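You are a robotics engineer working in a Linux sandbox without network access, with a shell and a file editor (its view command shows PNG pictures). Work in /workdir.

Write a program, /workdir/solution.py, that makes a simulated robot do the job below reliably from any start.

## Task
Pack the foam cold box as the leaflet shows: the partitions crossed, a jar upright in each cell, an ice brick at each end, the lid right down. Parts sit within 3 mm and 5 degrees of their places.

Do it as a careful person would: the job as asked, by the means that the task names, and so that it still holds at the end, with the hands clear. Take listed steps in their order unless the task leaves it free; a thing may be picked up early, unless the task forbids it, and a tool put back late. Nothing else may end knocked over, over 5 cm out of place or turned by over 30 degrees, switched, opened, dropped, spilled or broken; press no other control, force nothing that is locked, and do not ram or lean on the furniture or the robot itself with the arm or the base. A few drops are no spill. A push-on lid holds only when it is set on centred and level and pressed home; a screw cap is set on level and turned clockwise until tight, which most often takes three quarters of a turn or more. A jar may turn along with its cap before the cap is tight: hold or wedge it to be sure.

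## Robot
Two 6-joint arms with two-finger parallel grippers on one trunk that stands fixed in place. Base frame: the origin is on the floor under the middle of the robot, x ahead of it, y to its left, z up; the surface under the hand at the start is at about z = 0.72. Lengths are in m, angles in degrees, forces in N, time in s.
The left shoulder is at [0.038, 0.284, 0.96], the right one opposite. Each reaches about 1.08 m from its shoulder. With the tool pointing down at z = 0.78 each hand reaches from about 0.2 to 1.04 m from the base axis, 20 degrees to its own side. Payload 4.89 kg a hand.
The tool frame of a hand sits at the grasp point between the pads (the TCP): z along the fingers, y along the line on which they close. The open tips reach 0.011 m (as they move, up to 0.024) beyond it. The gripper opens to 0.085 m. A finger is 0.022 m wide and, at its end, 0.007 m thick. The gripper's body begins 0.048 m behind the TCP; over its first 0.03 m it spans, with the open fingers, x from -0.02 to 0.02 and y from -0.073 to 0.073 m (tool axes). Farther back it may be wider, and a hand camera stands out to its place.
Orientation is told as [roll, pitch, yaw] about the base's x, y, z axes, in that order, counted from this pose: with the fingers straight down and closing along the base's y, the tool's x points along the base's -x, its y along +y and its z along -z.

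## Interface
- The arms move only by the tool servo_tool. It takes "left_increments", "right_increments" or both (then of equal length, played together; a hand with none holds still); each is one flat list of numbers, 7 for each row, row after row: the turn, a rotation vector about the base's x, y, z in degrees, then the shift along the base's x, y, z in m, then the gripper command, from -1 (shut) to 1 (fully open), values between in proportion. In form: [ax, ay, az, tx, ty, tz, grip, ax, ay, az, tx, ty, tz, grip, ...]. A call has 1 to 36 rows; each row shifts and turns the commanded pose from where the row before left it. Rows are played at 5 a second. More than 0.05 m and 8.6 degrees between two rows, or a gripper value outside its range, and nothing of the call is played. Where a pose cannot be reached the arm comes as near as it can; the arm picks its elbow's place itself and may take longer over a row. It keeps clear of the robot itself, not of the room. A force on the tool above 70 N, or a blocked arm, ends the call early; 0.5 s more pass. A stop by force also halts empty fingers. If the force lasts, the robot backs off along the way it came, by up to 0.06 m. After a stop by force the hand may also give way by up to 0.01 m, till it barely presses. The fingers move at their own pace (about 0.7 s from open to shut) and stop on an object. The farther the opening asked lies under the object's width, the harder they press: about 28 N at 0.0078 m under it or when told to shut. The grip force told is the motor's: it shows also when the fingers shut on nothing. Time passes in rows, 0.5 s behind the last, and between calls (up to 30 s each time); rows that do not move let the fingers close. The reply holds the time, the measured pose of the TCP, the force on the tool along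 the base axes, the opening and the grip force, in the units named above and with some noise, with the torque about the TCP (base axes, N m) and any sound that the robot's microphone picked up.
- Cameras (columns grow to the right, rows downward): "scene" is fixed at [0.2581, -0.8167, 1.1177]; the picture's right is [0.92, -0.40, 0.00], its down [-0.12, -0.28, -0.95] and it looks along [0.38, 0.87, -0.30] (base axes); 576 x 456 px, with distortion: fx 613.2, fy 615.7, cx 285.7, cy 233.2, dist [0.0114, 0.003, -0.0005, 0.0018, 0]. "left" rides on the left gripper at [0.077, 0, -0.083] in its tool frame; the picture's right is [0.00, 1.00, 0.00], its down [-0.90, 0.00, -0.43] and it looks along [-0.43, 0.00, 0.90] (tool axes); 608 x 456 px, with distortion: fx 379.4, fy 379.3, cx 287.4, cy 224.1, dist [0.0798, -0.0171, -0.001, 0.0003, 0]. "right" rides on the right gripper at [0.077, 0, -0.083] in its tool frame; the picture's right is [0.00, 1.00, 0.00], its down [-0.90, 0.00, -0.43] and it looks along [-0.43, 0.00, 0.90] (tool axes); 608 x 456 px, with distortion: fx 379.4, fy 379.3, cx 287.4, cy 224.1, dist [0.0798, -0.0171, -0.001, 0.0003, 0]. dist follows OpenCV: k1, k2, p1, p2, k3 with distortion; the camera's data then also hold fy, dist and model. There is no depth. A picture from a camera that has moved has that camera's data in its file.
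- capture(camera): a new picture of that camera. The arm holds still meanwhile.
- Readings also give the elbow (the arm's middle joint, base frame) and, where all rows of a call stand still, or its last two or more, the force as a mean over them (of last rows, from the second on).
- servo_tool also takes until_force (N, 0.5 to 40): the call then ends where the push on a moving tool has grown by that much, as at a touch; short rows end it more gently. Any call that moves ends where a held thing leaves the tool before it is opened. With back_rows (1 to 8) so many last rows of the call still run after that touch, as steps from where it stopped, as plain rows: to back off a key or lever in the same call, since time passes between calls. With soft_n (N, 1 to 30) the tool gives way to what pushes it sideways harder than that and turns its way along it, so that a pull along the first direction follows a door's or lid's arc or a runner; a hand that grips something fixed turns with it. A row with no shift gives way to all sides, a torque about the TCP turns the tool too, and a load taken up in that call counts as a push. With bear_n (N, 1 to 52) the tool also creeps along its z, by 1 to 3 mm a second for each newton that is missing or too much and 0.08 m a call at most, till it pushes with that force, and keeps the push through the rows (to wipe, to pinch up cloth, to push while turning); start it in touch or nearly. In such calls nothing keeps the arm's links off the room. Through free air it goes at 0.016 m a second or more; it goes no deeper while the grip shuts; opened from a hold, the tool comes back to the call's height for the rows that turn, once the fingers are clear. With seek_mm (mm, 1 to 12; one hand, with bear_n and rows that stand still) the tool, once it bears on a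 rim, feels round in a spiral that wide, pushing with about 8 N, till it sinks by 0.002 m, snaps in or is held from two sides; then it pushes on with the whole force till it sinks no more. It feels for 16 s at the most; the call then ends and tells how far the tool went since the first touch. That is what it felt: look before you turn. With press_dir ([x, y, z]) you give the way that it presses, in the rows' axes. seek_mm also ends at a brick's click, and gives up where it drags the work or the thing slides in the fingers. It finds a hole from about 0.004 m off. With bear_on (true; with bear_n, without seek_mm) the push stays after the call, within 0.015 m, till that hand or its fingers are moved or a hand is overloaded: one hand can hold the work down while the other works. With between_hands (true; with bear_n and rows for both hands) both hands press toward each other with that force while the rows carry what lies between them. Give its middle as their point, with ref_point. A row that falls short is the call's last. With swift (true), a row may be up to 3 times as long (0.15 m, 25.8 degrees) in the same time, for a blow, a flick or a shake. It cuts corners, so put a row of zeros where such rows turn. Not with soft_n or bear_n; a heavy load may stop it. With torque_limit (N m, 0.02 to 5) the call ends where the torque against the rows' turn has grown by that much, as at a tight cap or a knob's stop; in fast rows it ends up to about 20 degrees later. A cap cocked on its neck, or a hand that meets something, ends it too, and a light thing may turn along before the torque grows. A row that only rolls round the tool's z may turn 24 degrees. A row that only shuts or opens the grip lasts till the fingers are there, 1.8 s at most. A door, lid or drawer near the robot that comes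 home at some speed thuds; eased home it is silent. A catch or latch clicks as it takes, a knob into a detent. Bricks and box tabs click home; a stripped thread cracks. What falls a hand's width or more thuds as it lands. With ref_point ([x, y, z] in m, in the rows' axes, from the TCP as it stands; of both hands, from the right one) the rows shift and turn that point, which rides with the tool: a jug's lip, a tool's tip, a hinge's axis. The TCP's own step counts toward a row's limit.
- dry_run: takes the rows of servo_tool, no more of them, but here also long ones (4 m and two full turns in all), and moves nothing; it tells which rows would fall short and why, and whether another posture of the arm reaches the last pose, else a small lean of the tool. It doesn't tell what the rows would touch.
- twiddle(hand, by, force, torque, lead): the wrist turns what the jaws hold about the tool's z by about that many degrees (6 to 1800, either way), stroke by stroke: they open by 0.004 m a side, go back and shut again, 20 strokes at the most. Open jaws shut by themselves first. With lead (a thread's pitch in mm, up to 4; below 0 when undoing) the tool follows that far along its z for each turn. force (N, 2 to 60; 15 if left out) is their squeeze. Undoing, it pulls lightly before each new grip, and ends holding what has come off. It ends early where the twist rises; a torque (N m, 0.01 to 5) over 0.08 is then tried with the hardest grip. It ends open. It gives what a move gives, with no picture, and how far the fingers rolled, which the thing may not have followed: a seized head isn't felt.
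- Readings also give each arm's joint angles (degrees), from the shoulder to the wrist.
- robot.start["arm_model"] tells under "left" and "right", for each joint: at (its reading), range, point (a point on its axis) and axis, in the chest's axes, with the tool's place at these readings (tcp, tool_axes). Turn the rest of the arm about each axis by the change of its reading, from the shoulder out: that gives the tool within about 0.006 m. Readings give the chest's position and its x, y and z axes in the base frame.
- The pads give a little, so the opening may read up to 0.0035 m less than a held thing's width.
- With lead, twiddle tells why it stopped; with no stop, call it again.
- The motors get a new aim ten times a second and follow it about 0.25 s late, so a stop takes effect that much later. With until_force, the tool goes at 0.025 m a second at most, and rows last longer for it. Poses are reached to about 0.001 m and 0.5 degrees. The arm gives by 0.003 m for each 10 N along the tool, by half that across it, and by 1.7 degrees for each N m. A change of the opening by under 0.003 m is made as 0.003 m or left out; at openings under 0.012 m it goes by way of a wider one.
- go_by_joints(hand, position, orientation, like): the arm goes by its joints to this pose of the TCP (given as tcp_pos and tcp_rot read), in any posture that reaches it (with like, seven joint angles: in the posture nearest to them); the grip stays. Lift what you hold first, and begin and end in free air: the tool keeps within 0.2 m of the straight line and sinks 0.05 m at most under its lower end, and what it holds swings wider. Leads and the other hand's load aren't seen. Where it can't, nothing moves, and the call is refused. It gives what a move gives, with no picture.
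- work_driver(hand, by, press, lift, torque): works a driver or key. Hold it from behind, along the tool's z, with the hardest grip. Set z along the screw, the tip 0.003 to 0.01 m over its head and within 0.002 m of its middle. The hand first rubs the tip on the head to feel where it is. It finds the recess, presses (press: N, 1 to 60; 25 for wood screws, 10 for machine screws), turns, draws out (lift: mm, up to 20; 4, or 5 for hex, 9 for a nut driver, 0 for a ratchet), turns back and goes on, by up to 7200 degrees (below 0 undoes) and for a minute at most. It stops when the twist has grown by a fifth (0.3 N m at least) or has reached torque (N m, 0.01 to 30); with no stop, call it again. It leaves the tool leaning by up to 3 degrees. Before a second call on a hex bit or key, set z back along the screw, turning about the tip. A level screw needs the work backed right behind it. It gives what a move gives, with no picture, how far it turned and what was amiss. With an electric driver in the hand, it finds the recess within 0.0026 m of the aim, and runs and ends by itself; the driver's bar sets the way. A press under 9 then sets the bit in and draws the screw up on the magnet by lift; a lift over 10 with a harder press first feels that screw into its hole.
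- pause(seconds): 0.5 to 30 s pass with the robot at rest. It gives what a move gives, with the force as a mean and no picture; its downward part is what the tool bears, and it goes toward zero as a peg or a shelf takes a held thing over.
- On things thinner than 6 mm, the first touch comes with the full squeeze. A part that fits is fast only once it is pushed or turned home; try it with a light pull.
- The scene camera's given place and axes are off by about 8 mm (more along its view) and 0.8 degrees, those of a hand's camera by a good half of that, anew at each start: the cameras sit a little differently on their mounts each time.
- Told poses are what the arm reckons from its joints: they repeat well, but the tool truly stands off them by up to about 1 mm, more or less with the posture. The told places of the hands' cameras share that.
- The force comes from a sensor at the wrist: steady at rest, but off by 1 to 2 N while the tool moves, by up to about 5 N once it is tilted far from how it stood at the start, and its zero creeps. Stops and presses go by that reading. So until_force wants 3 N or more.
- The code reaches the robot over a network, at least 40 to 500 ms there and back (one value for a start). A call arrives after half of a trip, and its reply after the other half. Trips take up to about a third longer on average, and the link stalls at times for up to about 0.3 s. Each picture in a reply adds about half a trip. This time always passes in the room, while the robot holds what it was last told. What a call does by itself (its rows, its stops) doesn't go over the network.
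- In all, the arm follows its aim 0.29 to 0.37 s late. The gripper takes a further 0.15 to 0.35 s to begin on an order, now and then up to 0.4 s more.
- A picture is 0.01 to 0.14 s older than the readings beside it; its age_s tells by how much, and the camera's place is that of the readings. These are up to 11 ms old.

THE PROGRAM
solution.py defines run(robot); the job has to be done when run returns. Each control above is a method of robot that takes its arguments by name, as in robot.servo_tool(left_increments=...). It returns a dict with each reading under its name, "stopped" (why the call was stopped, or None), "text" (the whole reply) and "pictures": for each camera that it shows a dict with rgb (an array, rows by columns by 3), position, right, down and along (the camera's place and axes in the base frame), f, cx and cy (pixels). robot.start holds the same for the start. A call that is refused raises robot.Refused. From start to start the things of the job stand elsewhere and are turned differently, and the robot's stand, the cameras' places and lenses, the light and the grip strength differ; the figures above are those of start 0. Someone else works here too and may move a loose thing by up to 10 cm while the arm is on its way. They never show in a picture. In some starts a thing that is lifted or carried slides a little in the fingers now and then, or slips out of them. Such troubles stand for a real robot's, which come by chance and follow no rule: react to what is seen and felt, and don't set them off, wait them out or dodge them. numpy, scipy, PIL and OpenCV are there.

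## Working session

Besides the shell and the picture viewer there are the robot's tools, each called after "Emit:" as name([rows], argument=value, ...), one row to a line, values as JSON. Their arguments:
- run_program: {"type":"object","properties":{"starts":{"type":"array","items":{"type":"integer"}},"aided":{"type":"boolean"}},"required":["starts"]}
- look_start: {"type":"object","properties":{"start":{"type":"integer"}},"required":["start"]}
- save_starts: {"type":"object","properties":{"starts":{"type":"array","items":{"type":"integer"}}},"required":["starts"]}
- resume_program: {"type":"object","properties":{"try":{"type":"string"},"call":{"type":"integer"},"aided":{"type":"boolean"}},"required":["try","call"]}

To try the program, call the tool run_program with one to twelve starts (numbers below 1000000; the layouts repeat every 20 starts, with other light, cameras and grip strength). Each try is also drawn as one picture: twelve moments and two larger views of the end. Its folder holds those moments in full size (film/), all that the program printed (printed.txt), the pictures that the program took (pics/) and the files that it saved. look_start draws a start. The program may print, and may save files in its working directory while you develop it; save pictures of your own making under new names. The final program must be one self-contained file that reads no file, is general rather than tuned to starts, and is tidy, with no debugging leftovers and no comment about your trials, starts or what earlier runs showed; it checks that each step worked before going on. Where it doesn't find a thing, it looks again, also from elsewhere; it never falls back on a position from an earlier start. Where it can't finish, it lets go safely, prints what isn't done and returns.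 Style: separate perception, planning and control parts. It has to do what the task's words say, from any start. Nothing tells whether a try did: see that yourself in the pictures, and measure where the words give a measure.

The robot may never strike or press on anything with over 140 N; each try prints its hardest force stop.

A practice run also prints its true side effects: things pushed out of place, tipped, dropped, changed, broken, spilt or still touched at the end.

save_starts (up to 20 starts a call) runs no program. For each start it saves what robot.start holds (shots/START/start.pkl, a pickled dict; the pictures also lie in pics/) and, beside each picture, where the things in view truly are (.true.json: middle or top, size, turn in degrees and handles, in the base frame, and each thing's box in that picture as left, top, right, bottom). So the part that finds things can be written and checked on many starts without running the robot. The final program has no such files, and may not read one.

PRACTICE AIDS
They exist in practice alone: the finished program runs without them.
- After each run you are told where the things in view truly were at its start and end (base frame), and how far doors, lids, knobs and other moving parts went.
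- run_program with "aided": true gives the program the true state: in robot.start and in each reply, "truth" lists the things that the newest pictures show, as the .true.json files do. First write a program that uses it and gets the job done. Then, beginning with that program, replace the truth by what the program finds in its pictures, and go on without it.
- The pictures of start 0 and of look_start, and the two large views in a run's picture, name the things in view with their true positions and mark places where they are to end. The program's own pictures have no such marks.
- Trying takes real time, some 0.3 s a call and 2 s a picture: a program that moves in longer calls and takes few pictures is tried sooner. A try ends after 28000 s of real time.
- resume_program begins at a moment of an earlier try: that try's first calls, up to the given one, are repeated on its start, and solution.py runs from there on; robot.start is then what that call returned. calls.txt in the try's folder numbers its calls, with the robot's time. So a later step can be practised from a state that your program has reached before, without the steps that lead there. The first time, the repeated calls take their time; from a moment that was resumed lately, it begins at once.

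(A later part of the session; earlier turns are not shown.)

```bash
cd /workdir && ls && cat build.sh && wc -l src/*.py && cat src/a_geometry.py src/b_shapes.py
```

```text
ana1.py
ana2.py
build.sh
collect.py
data.py
dev.py
devwrap.py
ex1.py
ex2.py
ex3.py
ex4.py
geo0.py
lib0.py
lib1.py
m1.py
m2.py
pics
runs
shots
show_truth.py
showlog.py
solution.py
src
start0
t1.py
t2.py
t3.py
t4.py
t5.py
t6.py
t7.py
tmp
view.py
#!/bin/bash
cd /workdir; cat src/[a-f]_*.py > solution.py; [ "$1" = dev ] && cat devwrap.py >> solution.py; python3 -c "import solution"; wc -l solution.py
   61 src/a_geometry.py
   77 src/b_shapes.py
  307 src/c_vision.py
   98 src/d_plan.py
  158 src/e_control.py
  364 src/f_job.py
 1065 total
import itertools
from dataclasses import dataclass, field

import cv2
import numpy as np
from scipy.optimize import least_squares
from scipy.spatial.transform import Rotation

# ============================================================================
# Geometry: poses are 4 x 4 matrices, lengths are in m, angles in degrees.
# ============================================================================

TABLE = 0.72
DOWN = np.diag([-1.0, 1.0, -1.0])
CAMERA_PLACE = np.array([0.077, 0.0, -0.083])
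FULL_OPENING = 0.085


def frame(position=(0, 0, 0), rotation=np.eye(3)):
    pose = np.eye(4)
    pose[:3, :3], pose[:3, 3] = rotation, position
    return pose


def upright(x=0.0, y=0.0, z=0.0, yaw=0.0):
    return frame((x, y, z), Rotation.from_euler("z", yaw, degrees=True).as_matrix())


def nudge(step):
    """Pose for a shift step[:3] and a rotation vector step[3:]."""
    return frame(step[:3], cv2.Rodrigues(np.radians(step[3:]))[0])


def apply(pose, points):
    return np.asarray(points) @ pose[:3, :3].T + pose[:3, 3]


def relative(origin, pose):
    return np.linalg.inv(origin) @ pose


def yaw_of(pose):
    return np.degrees(np.arctan2(pose[1, 0], pose[0, 0]))


def tilt_of(pose):
    return np.degrees(np.arccos(np.clip(pose[2, 2], -1, 1)))


def wrap(angle, about=0.0, period=180.0):
    return (angle - about + period / 2) % period - period / 2 + about


def apart(a, b):
    """Level distance between two poses."""
    return np.linalg.norm(a[:2, 3] - b[:2, 3])


def tip_length(opening):
    """How far the finger tips reach beyond the TCP."""
    return np.interp(opening, [0.026, 0.048, 0.06, 0.085], [0.024, 0.022, 0.019, 0.011])


# ============================================================================
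# Perception: things are known by the outlines of their convex pieces.
# ============================================================================

# Mixes of red, green and blue in which a colour stands out from what is round it.
HUES = {"tan": (1.0, -0.5, -0.5), "gold": (-0.6, 1.6, -1.0), "blue": (-1.0, 0.0, 1.0)}
# The least change per pixel that counts as an edge.
EDGE_SLOPE = {"light": 0.022, "tan": 0.012, "gold": 0.012, "blue": 0.016}


def rectangle(half_x, half_y, z):
    return np.array([(x, y, z) for x in (-half_x, half_x) for y in (-half_y, half_y)])


def disc(radius, z):
    angles = np.linspace(0, 2 * np.pi, 48, endpoint=False)
    return np.c_[radius * np.cos(angles), radius * np.sin(angles), np.full(48, z)]


def rounded_block(half_x, half_y, bottom, top, radius):
    octant = np.array([step for step in itertools.product(range(5), repeat=3) if sum(step) == 4], float)
    octant *= radius / np.linalg.norm(octant, axis=1, keepdims=True)
    corner = np.array([half_x, half_y, (top - bottom) / 2]) - radius + octant
    corners = [corner * signs for signs in itertools.product((-1, 1), repeat=3)]
    return np.vstack(corners) + (0, 0, (top + bottom) / 2)


def card_corners(half):
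    profile = [(half - 0.004, 0), (half, 0.004), (half, 0.046), (half - 0.004, 0.05)]
    return np.array([(side * x, y, z) for x, z in profile for side in (-1, 1) for y in (-0.0018, 0.0018)])


@dataclass(eq=False)
class Piece:
    """A convex set of points; `sign` is 1 if it has more of the channel than its surroundings."""
    points: np.ndarray
    channel: str
    sign: int = 1


@dataclass(eq=False)
class Shape:
    """A kind of thing, with its origin under its middle and x along its length."""
    name: str
    pieces: list
    top: float              # height of its upper face
    rest: float             # where its foot is expected before it is packed
    sure: float             # support from which a fit counts as the thing
    round: bool = False
    rival: object = None    # another shape that this one's outline partly fits
    bulk: object = None     # points that span it, where the pieces don't

    @property
    def points(self):
        return np.vstack([piece.points for piece in self.pieces]) if self.bulk is None else self.bulk


BOX = Shape("box", top=0.07, rest=TABLE, sure=0.66, pieces=[
    Piece(rectangle(0.1067, 0.0618, 0.07), "light", -1),
    Piece(rectangle(0.1125, 0.0671, 0.07), "light"),
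    Piece(rounded_block(0.1254, 0.0804, 0, 0.062, 0.009), "light"),
    *[Piece(rectangle(0.004, 0.0278, 0.0495) + (x, y, 0), "light") for x in (-0.072, 0.072) for y in (-0.0322, 0.0322)]])
LID = Shape("lid", top=0.045, rest=TABLE + 0.009, sure=0.72, rival=BOX, pieces=[
    Piece(rounded_block(0.1251, 0.0801, 0, 0.045, 0.009), "light"),
    Piece(rounded_block(0.0443, 0.0123, 0.054, 0.06, 0.003), "light")])
LONG_CARD = Shape("long partition", top=0.05, rest=TABLE + 0.009, sure=0.74, pieces=[
    Piece(card_corners(0.0752), "tan")])
SHORT_CARD = Shape("short partition", top=0.05, rest=TABLE + 0.009, sure=0.7, rival=LONG_CARD, pieces=[
    Piece(card_corners(0.0592), "tan")])
JAR = Shape("jar", top=0.072, rest=TABLE + 0.004, sure=0.68, round=True, pieces=[
    Piece(np.vstack([disc(0.023, 0.0575), disc(0.023, 0.071), disc(0.0218, 0.0722)]), "gold")],
    bulk=np.vstack([disc(0.025, 0), disc(0.025, 0.05), disc(0.023, 0.072)]))
BRICK = Shape("ice brick", top=0.066, rest=TABLE + 0.004, sure=0.66, pieces=[
    Piece(rounded_block(0.056, 0.0132, 0, 0.066, 0.005), "blue"),
    Piece(np.vstack([disc(0.008, 0.066), disc(0.008, 0.0706)]), "blue", -1)])
```

```bash
cd /workdir && cat src/c_vision.py
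```

```text
class View:
    """A hand camera's picture, with the parts of it that are hidden."""

    def __init__(self, picture, mount=np.eye(4)):
        u, _, vt = np.linalg.svd(np.array([picture["right"], picture["down"], picture["along"]], float).T)
        self.told = frame(picture["position"], u @ vt)
        self.pose = self.told @ mount
        self.focal = np.array([picture["f"], picture.get("fy", picture["f"])])
        self.centre = np.array([picture["cx"], picture["cy"]])
        self.distortion = picture.get("dist", np.zeros(5))
        self.rgb = cv2.GaussianBlur(np.asarray(picture["rgb"], np.float32), (0, 0), 0.7)
        self.clear = np.zeros(self.rgb.shape[:2], np.float32)
        self.clear[3:-3, 3:-3] = 1
        self.channels = {}

    def flat(self, points, camera=None):
        """Points as an ideal camera of focal length 1 sees them."""
        camera = self.pose if camera is None else camera
        local = (points - camera[:3, 3]) @ camera[:3, :3]
        return local[..., :2] / np.maximum(local[..., 2:], 0.005)

    def project(self, points, camera=None):
        x, y = np.moveaxis(self.flat(points, camera), -1, 0)
        k1, k2, p1, p2, k3 = self.distortion
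        r2 = np.minimum(x * x + y * y, 1.5)
        radial = 1 + r2 * (k1 + r2 * (k2 + r2 * k3))
        bent = [x * radial + 2 * p1 * x * y + p2 * (r2 + 2 * x * x),
                y * radial + 2 * p2 * x * y + p1 * (r2 + 2 * y * y)]
        return np.stack(bent, -1) * self.focal + self.centre

    def hide(self, points, margin=6):
        hull = cv2.convexHull(np.clip(self.project(points), -5000, 5000).astype(np.int32))
        cv2.fillConvexPoly(self.clear, hull, 0)
        cv2.polylines(self.clear, [hull], True, 0, 2 * margin)

    def hide_fingers(self, tool, opening):
        tip, inner = tip_length(opening), opening / 2
        finger = [(0.011, inner, tip), (0.011, inner + 0.008, tip), (0.014, inner + 0.016, tip - 0.016),
                  (0.016, inner + 0.02, tip - 0.04), (-0.011, inner, tip), (-0.02, inner, -0.048)]
        linkage = [(0.02, inner, tip - 0.04), (0.02, inner + 0.03, tip - 0.04), (0.02, 0.075, -0.048),
                   (-0.02, 0.075, -0.048), (-0.02, inner - 0.012, -0.048)]
        for part, side in itertools.product((finger, linkage), (-1, 1)):
            self.hide(apply(tool, np.array(part) * (1, side, 1)))

    def channel(self, name):
        if name not in self.channels:
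            total = self.rgb.sum(axis=2) + 20
            self.channels[name] = np.log(total) if name == "light" else self.rgb @ np.float32(HUES[name]) / total
        return self.channels[name]


def sample(image, pixels):
    """Interpolates an image at pixel positions of any shape; zero outside it."""
    grid = np.float32(np.clip(pixels, -100, 5000)).reshape(len(pixels), -1, 2)
    return cv2.remap(image, grid[..., 0], grid[..., 1], cv2.INTER_LINEAR).reshape(pixels.shape[:-1])


def outline(piece, pose, view, spacing):
    """Points of the piece's silhouette, about `spacing` pixels apart, and its direction at them."""
    flat = view.flat(apply(pose, piece.points)) * view.focal
    ring = cv2.convexHull(np.float32(flat), returnPoints=False)[:, 0]
    ring = np.append(ring, ring[0])
    run = np.append(0, np.cumsum(np.linalg.norm(np.diff(flat[ring], axis=0), axis=1)))
    count = int(np.clip(run[-1] / spacing, 16, 400))
    stations = (np.arange(count) + 0.5) * run[-1] / count
    side = np.searchsorted(run, stations) - 1
    corners = piece.points[ring]
    along = corners[side + 1] - corners[side]
    points = corners[side] + along * ((stations - run[side]) / np.diff(run)[side])[:, None]
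    return points, along / np.linalg.norm(along, axis=1, keepdims=True)


def outward(start, end):
    """Unit normals of an outline's steps from `start` to `end`."""
    step = end - start
    return step[:, ::-1] * (1, -1) / np.maximum(np.linalg.norm(step, axis=1, keepdims=True), 1e-12)


@dataclass
class Edges:
    """Visible outline points of a shape and the edges found beside them."""
    points: np.ndarray
    normals: np.ndarray
    pixels: np.ndarray
    found: np.ndarray
    visible: float

    def misfit(self, view, pose, camera=None):
        return ((view.project(apply(pose, self.points), camera) - self.pixels) * self.normals).sum(axis=1)


def find_edges(shape, pose, view, reach, floor=-np.inf):
    """Looks `reach` pixels to both sides of the outline above the height `floor`."""
    offsets = np.arange(-reach - 1, reach + 1.1, 0.5)
    columns, total = [], 0
    for piece in shape.pieces:
        points, along = outline(piece, pose, view, spacing=5)
        placed = apply(pose, points)
        pixels = view.project(placed)
        normals = outward(pixels, view.project(apply(pose, points + 1e-4 * along)))
        total += np.sum(placed[:, 2] > floor)
        keep = (placed[:, 2] > floor) & (sample(view.clear, pixels[:, None])[:, 0] > 0.99)
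        if not keep.any():
            continue
        points, pixels, normals = points[keep], pixels[keep], normals[keep]
        across = pixels[:, None] + offsets[:, None] * normals[:, None]
        strip = across[:, :, None] + np.arange(-2, 3)[:, None] * (normals[:, ::-1] * (1, -1))[:, None, None]
        profile = sample(view.channel(piece.channel), strip).mean(axis=2)
        slope = piece.sign * (profile[:, :-2] - profile[:, 2:]) / EDGE_SLOPE[piece.channel]
        before, middle, after = slope[:, :-2], slope[:, 1:-1], slope[:, 2:]
        peak = (middle > 1) & (middle >= before) & (middle > after) & (sample(view.clear, across)[:, 2:-2] > 0.5)
        merit = peak * np.sqrt(np.abs(middle)) * np.exp(-(offsets[2:-2] / reach) ** 2)
        best = np.arange(len(points)), merit.argmax(axis=1)
        bend = np.minimum(before[best] - 2 * middle[best] + after[best], -1e-6)
        offset = offsets[2:-2][best[1]] + 0.25 * np.clip((before[best] - after[best]) / bend, -1, 1)
        columns.append((points, normals, pixels + offset[:, None] * normals, merit[best] > 0))
    if not columns:
        return Edges(np.zeros((0, 3)), np.zeros((0, 2)), np.zeros((0, 2)), np.zeros(0, bool), 0.0)
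    points, normals, pixels, found = (np.concatenate(column) for column in zip(*columns))
    return Edges(points, normals, pixels, found, len(points) / total)


@dataclass
class Fit:
    pose: np.ndarray
    visible: float      # the share of the outline that is in view
    support: float      # the share of that which lies on edges
    weakest: float      # the same, for the ends or the sides alone, whichever is less
    edges: Edges = field(repr=False)


LEVEL = np.array([0.01, 0.01, 0.0002, 0.02, 0.02, 5.0])
FREE = np.array([0.01, 0.01, 0.005, 1.5, 1.5, 5.0])


def refine(shape, pose, view, leeway=LEVEL, reaches=(8, 5, 3, 2.5, 2.5), floor=-np.inf):
    """Draws a pose onto the picture's edges; `leeway` is how far it may be off along and about its axes."""
    pivot = upright(z=shape.top)
    leeway = np.array(leeway) * ((1, 1, 1, 1, 1, 1e-3) if shape.round else 1)

    def moved(step):
        return pose @ pivot @ nudge(step * leeway) @ upright(z=-shape.top)

    step = np.zeros(6)
    for reach in reaches:
        edges = find_edges(shape, moved(step), view, reach, floor)
        misfit = edges.misfit(view, moved(step))
        slopes = np.array([edges.misfit(view, moved(step + 0.01 * axis)) - misfit for axis in np.eye(6)]).T / 0.01
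        change = np.zeros(6)
        for scale in np.geomspace(reach, reach / 4, 5):
            weights = 0.3 * edges.found / (1 + ((misfit + slopes @ change) / scale) ** 2) ** 2
            weighted = slopes.T * weights
            change = np.linalg.solve(weighted @ slopes + np.eye(6), -weighted @ misfit - step)
        step += change
    return judge(shape, moved(step), view, floor)


def judge(shape, pose, view, floor=-np.inf):
    edges = find_edges(shape, pose, view, 2.5, floor)
    misfit = edges.misfit(view, pose)
    edges.found &= np.abs(misfit) < 1.6
    support = edges.found.sum() / max(len(misfit), 1)
    say = np.array([edges.misfit(view, pose @ upright(*shift)) - misfit for shift in np.eye(2) * 1e-4]) ** 2
    say /= say.sum(axis=0) + 1e-12
    weakest = np.min((say @ edges.found + 3 * support) / (say.sum(axis=1) + 3))
    return Fit(pose, edges.visible, support, weakest, edges)


class Plan:
    """A view redrawn as seen from straight above, true to scale at one height."""
    CELL = 0.002

    def __init__(self, view, height, centre, half):
        self.view, self.height = view, height
        self.size = 2 * int(half / self.CELL) + 1
        self.corner = np.asarray(centre[:2]) - self.size // 2 * self.CELL
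        rows, columns = np.mgrid[:self.size, :self.size] * self.CELL
        self.pixels = view.project(np.stack([columns + self.corner[0], rows + self.corner[1],
                                             np.full_like(rows, height)], -1))
        self.clear = cv2.erode(np.float32(sample(view.clear, self.pixels) > 0.99), np.ones((5, 5)))
        self.fields = {}

    def cells(self, points):
        eye = self.view.pose[:3, 3]
        on_plane = eye + (points - eye) * ((self.height - eye[2]) / (points[:, 2:] - eye[2]))
        return (on_plane[:, :2] - self.corner) / self.CELL

    def directions(self, name):
        """Which way the channel grows at each cell: a unit vector at an edge, shorter elsewhere."""
        if name not in self.fields:
            image = sample(cv2.GaussianBlur(self.view.channel(name), (0, 0), 1.0), self.pixels)
            growth = np.stack([cv2.Sobel(image, -1, 1, 0), cv2.Sobel(image, -1, 0, 1)], -1) / 8
            length = np.sqrt((growth ** 2).sum(axis=2) + (1.5 * EDGE_SLOPE[name]) ** 2)
            self.fields[name] = cv2.GaussianBlur(growth * (self.clear / length)[..., None], (0, 0), 0.7)
        return self.fields[name]

    def likeness(self, shape, pose, span, floor):
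        """How well the shape's outline agrees with the edges, for shifts of up to `span` cells."""
        total, count = np.zeros((2 * span + 1, 2 * span + 1), np.float32), 1
        for piece in shape.pieces:
            points, along = outline(piece, pose, self.view, spacing=9)
            placed = apply(pose, points)
            above = placed[:, 2] > floor
            cells = self.cells(placed[above])
            normals = outward(cells, self.cells(apply(pose, points + 1e-4 * along)[above]))
            directions = self.directions(piece.channel)
            windows = np.lib.stride_tricks.sliding_window_view(directions, total.shape, axis=(0, 1))
            first = np.clip(np.round(cells).astype(int) - span, 0, len(windows) - 1)
            total += piece.sign * np.tensordot(np.float32(normals), windows[first[:, 1], first[:, 0]], 2)
            count += len(cells)
        return total / count


def detect(shape, view, centre, radius, yaws=None, rest=None, leeway=LEVEL, floor=-np.inf, most=8):
    """Fits of the shape standing within `radius` of `centre`, the likeliest first."""
    rest = shape.rest if rest is None else rest
    extent = np.linalg.norm(shape.points[:, :2], axis=1).max()
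    if shape.round:
        yaws = [0.0]
    elif yaws is None:
        yaws = np.arange(0, 180, np.degrees(0.006 / extent))
    span = int(min(radius, 0.04) / Plan.CELL)
    plan = Plan(view, rest + shape.top, centre, radius + extent + 0.1)
    tiles = int(np.ceil(radius / 0.08 - 0.5))
    guesses = []
    for shift in itertools.product(np.arange(-tiles, tiles + 1) * 0.08, repeat=2):
        x, y = np.add(centre[:2], shift)
        if np.any(np.abs(view.flat(np.array([x, y, plan.height]))) > (0.9, 0.7)):
            continue
        scores = np.array([plan.likeness(shape, upright(x, y, rest, yaw), span, floor) for yaw in yaws])
        best = scores.max(axis=0)
        for row, column in np.argwhere((best > 0.2) & (best == cv2.dilate(best, np.ones((7, 7))))):
            guesses.append((best[row, column], upright(x + (column - span) * Plan.CELL, y + (row - span) * Plan.CELL,
                                                       rest, yaws[scores[:, row, column].argmax()])))
    fits = []
    for _, guess in sorted(guesses, key=lambda guess: -guess[0]):
        if len(fits) < most and all(apart(guess, fit.pose) > 0.012 for fit in fits):
            fits.append(refine(shape, guess, view, leeway, (5, 3, 2.5, 2.5), floor))
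    return sorted(fits, key=lambda fit: -fit.support * np.sqrt(fit.visible))


def convincing(shape, fit, view):
    if fit.support < shape.sure or fit.weakest < 0.75 * shape.sure or fit.visible < 0.2:
        return False
    if shape.rival is None:
        return True
    yaws = yaw_of(fit.pose) + np.array([-2, 0, 2])
    return not any(rival.support > max(shape.rival.sure, fit.support - 0.04)
                   for rival in detect(shape.rival, view, fit.pose[:3, 3], 0.024, yaws, most=2))


def spot(shape, view, guess, leeway=LEVEL, rises=(0.0,), wanted=lambda pose: True, wide=True):
    """The thing at or near a guessed pose, or else the nearest one in the picture; None if there is none."""
    def search(radius, yaws, most):
        fits = [fit for rise in rises
                for fit in detect(shape, view, guess[:3, 3], radius, yaws, guess[2, 3] + rise, leeway, most=most)]
        if yaws is not None:
            fits.append(refine(shape, guess, view, leeway, (5, 3, 2.5, 2.5)))
        return [fit for fit in fits if wanted(fit.pose) and convincing(shape, fit, view)]

    fits = search(0.024, yaw_of(guess) + np.arange(-6, 7, 1.5), 2)
    if not fits and wide:
        fits = search(0.16, None, 6)
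    if not fits:
        return None
    nearest = min(fits, key=lambda fit: apart(fit.pose, guess))
    best = max((fit for fit in fits if apart(fit.pose, nearest.pose) < 0.03), key=lambda fit: fit.support)
    if abs(wrap(yaw_of(best.pose) - yaw_of(guess), period=360)) > 90:
        best.pose = best.pose @ upright(yaw=180)
    return best


def fit_held(shape, view, pose):
    """A part in the fingers, which may have slid down and swung since it was at `pose`."""
    leeway = (0.002, 0.001, 0.004, 0.3, 1.5, 0.5)
    return max((refine(shape, upright(z=-slide) @ pose, view, leeway) for slide in np.arange(0, 0.017, 0.004)),
               key=lambda fit: fit.support)


def fit_packed(shape, view, pose):
    """A part standing in the box at about `pose`, by what shows of its top; None if it isn't there."""
    floor = pose[2, 3] + shape.top - (0.016 if shape.round else 0.006)
    leeway = (0.003, 0.003, 0.0002, 0.02, 0.02, 2.0)
    fits = detect(shape, view, pose[:3, 3], 0.012, [yaw_of(pose)], pose[2, 3], leeway, floor, most=1)
    best = max(fits + [refine(shape, pose, view, leeway, (5, 3, 2.5, 2.5), floor)], key=lambda fit: fit.support)
    return best if best.support > 0.5 else None


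def calibrate(views, fits):
    """The camera's true place on its mount and the box's pose, from views of the box; also the misfit in pixels."""
    leeway = np.array([0.004, 0.004, 0.007, 0.5, 0.5, 0.5])
    corners = BOX.pieces[0].points
    seen = [view.project(apply(fit.pose, corners)) for view, fit in zip(views, fits)]
    first = upright(*fits[0].pose[:2, 3], TABLE, yaw_of(fits[0].pose))

    def unpack(values):
        return nudge(values[:6] * leeway), first @ upright(values[6] / 100, values[7] / 100, 0, values[8])

    def misfits(values):
        mount, box = unpack(values)
        return np.concatenate([(view.project(apply(box, corners), view.told @ mount) - pixels).ravel()
                               for view, pixels in zip(views, seen)])

    values = least_squares(lambda values: np.append(misfits(values), values[:6]), np.zeros(9), loss="soft_l1").x
    return (*unpack(values), np.sqrt(np.mean(misfits(values) ** 2)))
```

```bash
cd /workdir && cat src/d_plan.py src/e_control.py
```

```text
# ============================================================================
# Planning: where the parts go, how they are held and from where they are seen.
# ============================================================================

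FLOOR = 0.014       # the box's floor above its foot
LID_SEAT = 0.062    # the lid's foot above the box's when it is right down
CARRY = TABLE + 0.104   # a carried part's foot clears everything on the table at this height
TRAVEL = TABLE + 0.16   # and so does an empty hand with its TCP at this one


@dataclass
class Handling:
    height: float       # of the TCP above the part's foot
    approach: float     # opening on the way down
    squeeze: float      # opening asked while it is held
    width: float        # opening read while it is held
    release: float      # opening to let go
    distance: float     # from which it is measured
    look_turn: float    # the hand's yaw for that, from the part's
    along: float = 0.0  # of the TCP from the part's middle


# The long partition is held off its middle, so that the fingers pass the short one.
# The lid is held lightly, as a firm grip squashes it out of shape.
HANDLING = {
    SHORT_CARD: Handling(0.049, approach=0.016, squeeze=0, width=0.003, release=0.018, distance=0.22, look_turn=90),
    LONG_CARD: Handling(0.049, approach=0.016, squeeze=0, width=0.003, release=0.018, distance=0.22, look_turn=90,
                        along=-0.02),
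    JAR: Handling(0.077, approach=0.066, squeeze=0, width=0.0465, release=0.058, distance=0.2, look_turn=0),
    BRICK: Handling(0.074, approach=0.046, squeeze=0, width=0.026, release=0.036, distance=0.22, look_turn=0),
    LID: Handling(0.069, approach=0.04, squeeze=0.0232, width=0.024, release=0.04, distance=0.29, look_turn=90),
}


@dataclass(eq=False)
class Place:
    shape: Shape
    pose: np.ndarray    # in the box's frame


CONTENTS = [Place(SHORT_CARD, upright(0, 0, FLOOR, -90)), Place(LONG_CARD, upright(0, 0, FLOOR)),
            *[Place(JAR, upright(x, y, FLOOR, -90)) for y in (-0.0308, 0.0308) for x in (0.0348, -0.0348)],
            *[Place(BRICK, upright(x, 0, FLOOR, -90)) for x in (0.0905, -0.0905)]]
LID_PLACE = Place(LID, upright(z=LID_SEAT))

# Spots that together show one half of the table, for y on that side.
SWEEP = [(0.64, 0.3), (0.8, 0.3), (0.7, 0.02), (0.48, 0.3), (0.52, 0.02), (0.7, 0.54), (0.86, 0.06)]
# Distance, yaw and lean of the views that calibrate a camera on the box.
CALIBRATION_VIEWS = [(0.3, 0, 0), (0.31, 70, 0), (0.25, 0, 22), (0.31, -70, 0), (0.24, 0, 0)]


def pointing(position, yaw=0.0, lean=0.0):
    """A tool pose with the fingers down, leaning away from the camera's side by `lean`."""
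    return frame(position, Rotation.from_euler("yz", [-lean, yaw], degrees=True).as_matrix() @ DOWN)


def viewpoint(target, distance, yaw=0.0, lean=0.0):
    """The tool pose that shows `target` in the part of the picture that the fingers leave free."""
    sight = CAMERA_PLACE + distance * np.array([-np.sin(np.radians(18)), 0, np.cos(np.radians(18))])
    tool = pointing((0, 0, 0), yaw, lean)
    tool[:3, 3] = target - tool[:3, :3] @ sight
    return tool


def top_of(shape, pose):
    return apply(pose, (0, 0, shape.top))


def levelled(pose):
    return upright(*pose[:3, 3], yaw_of(pose))


def at_height(pose, z):
    return upright(z=z - pose[2, 3]) @ pose


def facing(pose, yaw):
    """The pose itself or its half turn, whichever has its yaw nearer to `yaw`."""
    return pose if abs(wrap(yaw_of(pose) - yaw, period=360)) <= 90 else pose @ upright(yaw=180)


def tool_on_part(shape, lean):
    handling = HANDLING[shape]
    return pointing((handling.along, 0, handling.height), 0, lean)


def inside(box, pose):
    return bool(np.all(np.abs(relative(box, pose)[:2, 3]) < (0.125, 0.08)))


def misplacement(shape, pose, target):
    """How far the worst point of a part is from where it belongs, seen from above."""
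    if shape.round:
        return apart(pose, target)
    ends = np.outer((-1, 1), (shape.points[:, 0].max(), 0, 0))
    return np.linalg.norm((apply(facing(pose, yaw_of(target)), ends) - apply(target, ends))[:, :2], axis=1).max()


# ============================================================================
# Control: one arm with its gripper and camera.
# ============================================================================

class Setback(Exception):
    """A step went wrong in a way that another attempt may mend."""


@dataclass
class Load:
    shape: Shape
    pose: np.ndarray    # in the tool's frame
    origin: np.ndarray  # where it was taken from


class Hand:
    def __init__(self, robot, side):
        self.robot, self.side = robot, side
        self.outward = 1 if side == "left" else -1
        self.read(robot.start)
        self.aim, self.opening = self.pose, FULL_OPENING
        self.mount, self.calibrated = np.eye(4), False
        self.load = None
        self.parked = False

    def read(self, reply):
        turn = Rotation.from_euler("xyz", reply[self.side + "_tcp_rot"], degrees=True)
        self.pose = frame(reply[self.side + "_tcp_pos"], turn.as_matrix() @ DOWN)
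        self.width = reply[self.side + "_gripper_width"]
        self.grip_force = reply[self.side + "_gripper_force"]

    def step(self, start, goal):
        turn = Rotation.from_matrix(goal[:3, :3] @ start[:3, :3].T).as_rotvec(degrees=True)
        return np.append(turn, goal[:3, 3] - start[:3, 3])

    def increments(self, steps):
        command = 2 * self.opening / FULL_OPENING - 1
        return {self.side + "_increments": [float(value) for step in steps for value in (*step, command)]}

    def play(self, goal, shares, **options):
        """Goes toward `goal` in rows that take these shares of the way; tells why it was stopped, if it was."""
        step, self.parked = self.step(self.aim, goal), False
        for first in range(0, len(shares), 36):
            reply = self.robot.servo_tool(**self.increments(np.outer(shares[first:first + 36], step)), **options)
            self.read(reply)
            if reply["stopped"]:
                if "row's line" in reply["stopped"] and step[3:].any():
                    share = (self.pose[:3, 3] - self.aim[:3, 3]) @ step[3:] / (step[3:] @ step[3:])
                    self.aim = frame(self.aim[:3, 3] + share * step[3:], self.aim[:3, :3])
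                else:
                    self.aim = self.pose
                return reply["stopped"]
        self.aim = goal
        return None

    def rest(self, rows=3):
        for _ in range(3):
            if not self.play(self.aim, np.zeros(rows)):
                break

    def set_opening(self, opening):
        if opening != self.opening:
            self.opening = opening
            self.rest()

    def holds(self, shape):
        return abs(self.width - HANDLING[shape].width) < 0.002 and self.grip_force > 0.6

    def check_load(self):
        if self.load and not self.holds(self.load.shape):
            self.rest(4)
            if not self.holds(self.load.shape):
                name, self.load = self.load.shape.name, None
                raise Setback(f"the {name} slipped out of the fingers")

    def move(self, goal):
        """A straight, smooth move through free air, as near to `goal` as the arm gets."""
        for attempt in range(5):
            step = self.step(self.aim, goal)
            rows = int(np.ceil(1.5 * max(np.linalg.norm(step[3:]) / 0.04, np.linalg.norm(step[:3]) / 8.4, 0.1)))
            times = np.linspace(0, 1, rows + 1)
            stopped = self.play(goal, np.append(np.diff(times ** 2 * (3 - 2 * times)), 0))
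            self.check_load()
            if stopped and "left the tool" not in stopped:
                raise Setback(f"the {self.side} arm was {stopped}")
            if not stopped:
                miss = self.step(self.pose, goal)
                if np.linalg.norm(miss[3:]) < 0.0015 and np.linalg.norm(miss[:3]) < 1:
                    return
                self.aim = self.pose
                if attempt:
                    return

    def lower(self, goal, force):
        """A slow move that ends at a touch; tells whether there was one."""
        for _ in range(5):
            rows = int(np.linalg.norm(self.step(self.aim, goal)[3:]) / 0.005) + 1
            stopped = self.play(goal, np.full(rows, 1 / rows), until_force=force)
            if not stopped or "left the tool" not in stopped:
                break
            self.check_load()
        return bool(stopped)

    def rise(self):
        """Goes straight up till the fingers and their load are above everything."""
        short = CARRY - (self.aim @ self.load.pose)[2, 3] if self.load else TRAVEL - self.aim[2, 3]
        if short > 0.002:
            self.move(upright(z=short) @ self.aim)

    def travel(self, goal):
        self.rise()
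        turn = abs(self.yaw(goal) - self.yaw(self.aim))
        if turn > 150:
            self.move(pointing((self.aim[:3, 3] + goal[:3, 3]) / 2, (self.yaw(goal) + self.yaw(self.aim)) / 2))
        self.move(goal)

    @staticmethod
    def yaw(tool):
        return np.degrees(np.arctan2(-tool[0, 1], tool[1, 1]))

    def park(self):
        if not self.parked:
            self.travel(pointing((0.45, 0.42 * self.outward, TABLE + 0.33)))
            self.parked = True

    def reaches(self, goals):
        """Whether the arm gets to all of these poses with a little to spare."""
        shoulder = np.array([0.04, 0.4 * self.outward, 0])
        path = [self.aim]
        for goal in goals:
            away = (goal[:3, 3] - shoulder) * (1, 1, 0)
            path.append(frame(0.012 * away / np.linalg.norm(away)) @ goal)
        steps = [self.step(start, goal) for start, goal in zip(path, path[1:])]
        try:
            return "fall short" not in self.robot.dry_run(**self.increments(steps))["text"]
        except self.robot.Refused:
            return False

    def look(self):
        view = View(self.robot.capture(camera=self.side)["pictures"][self.side], self.mount)
        view.hide_fingers(self.pose, self.width)
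        return view

    def hide_load(self, view):
        if self.load:
            points = apply(self.pose @ self.load.pose, self.load.shape.points)
            view.hide(np.vstack([points, points - (0, 0, 0.008)]))

    def look_from(self, tool):
        self.rise()
        if not self.load:
            self.opening = FULL_OPENING
        self.travel(tool)
        view = self.look()
        self.hide_load(view)
        return view
```

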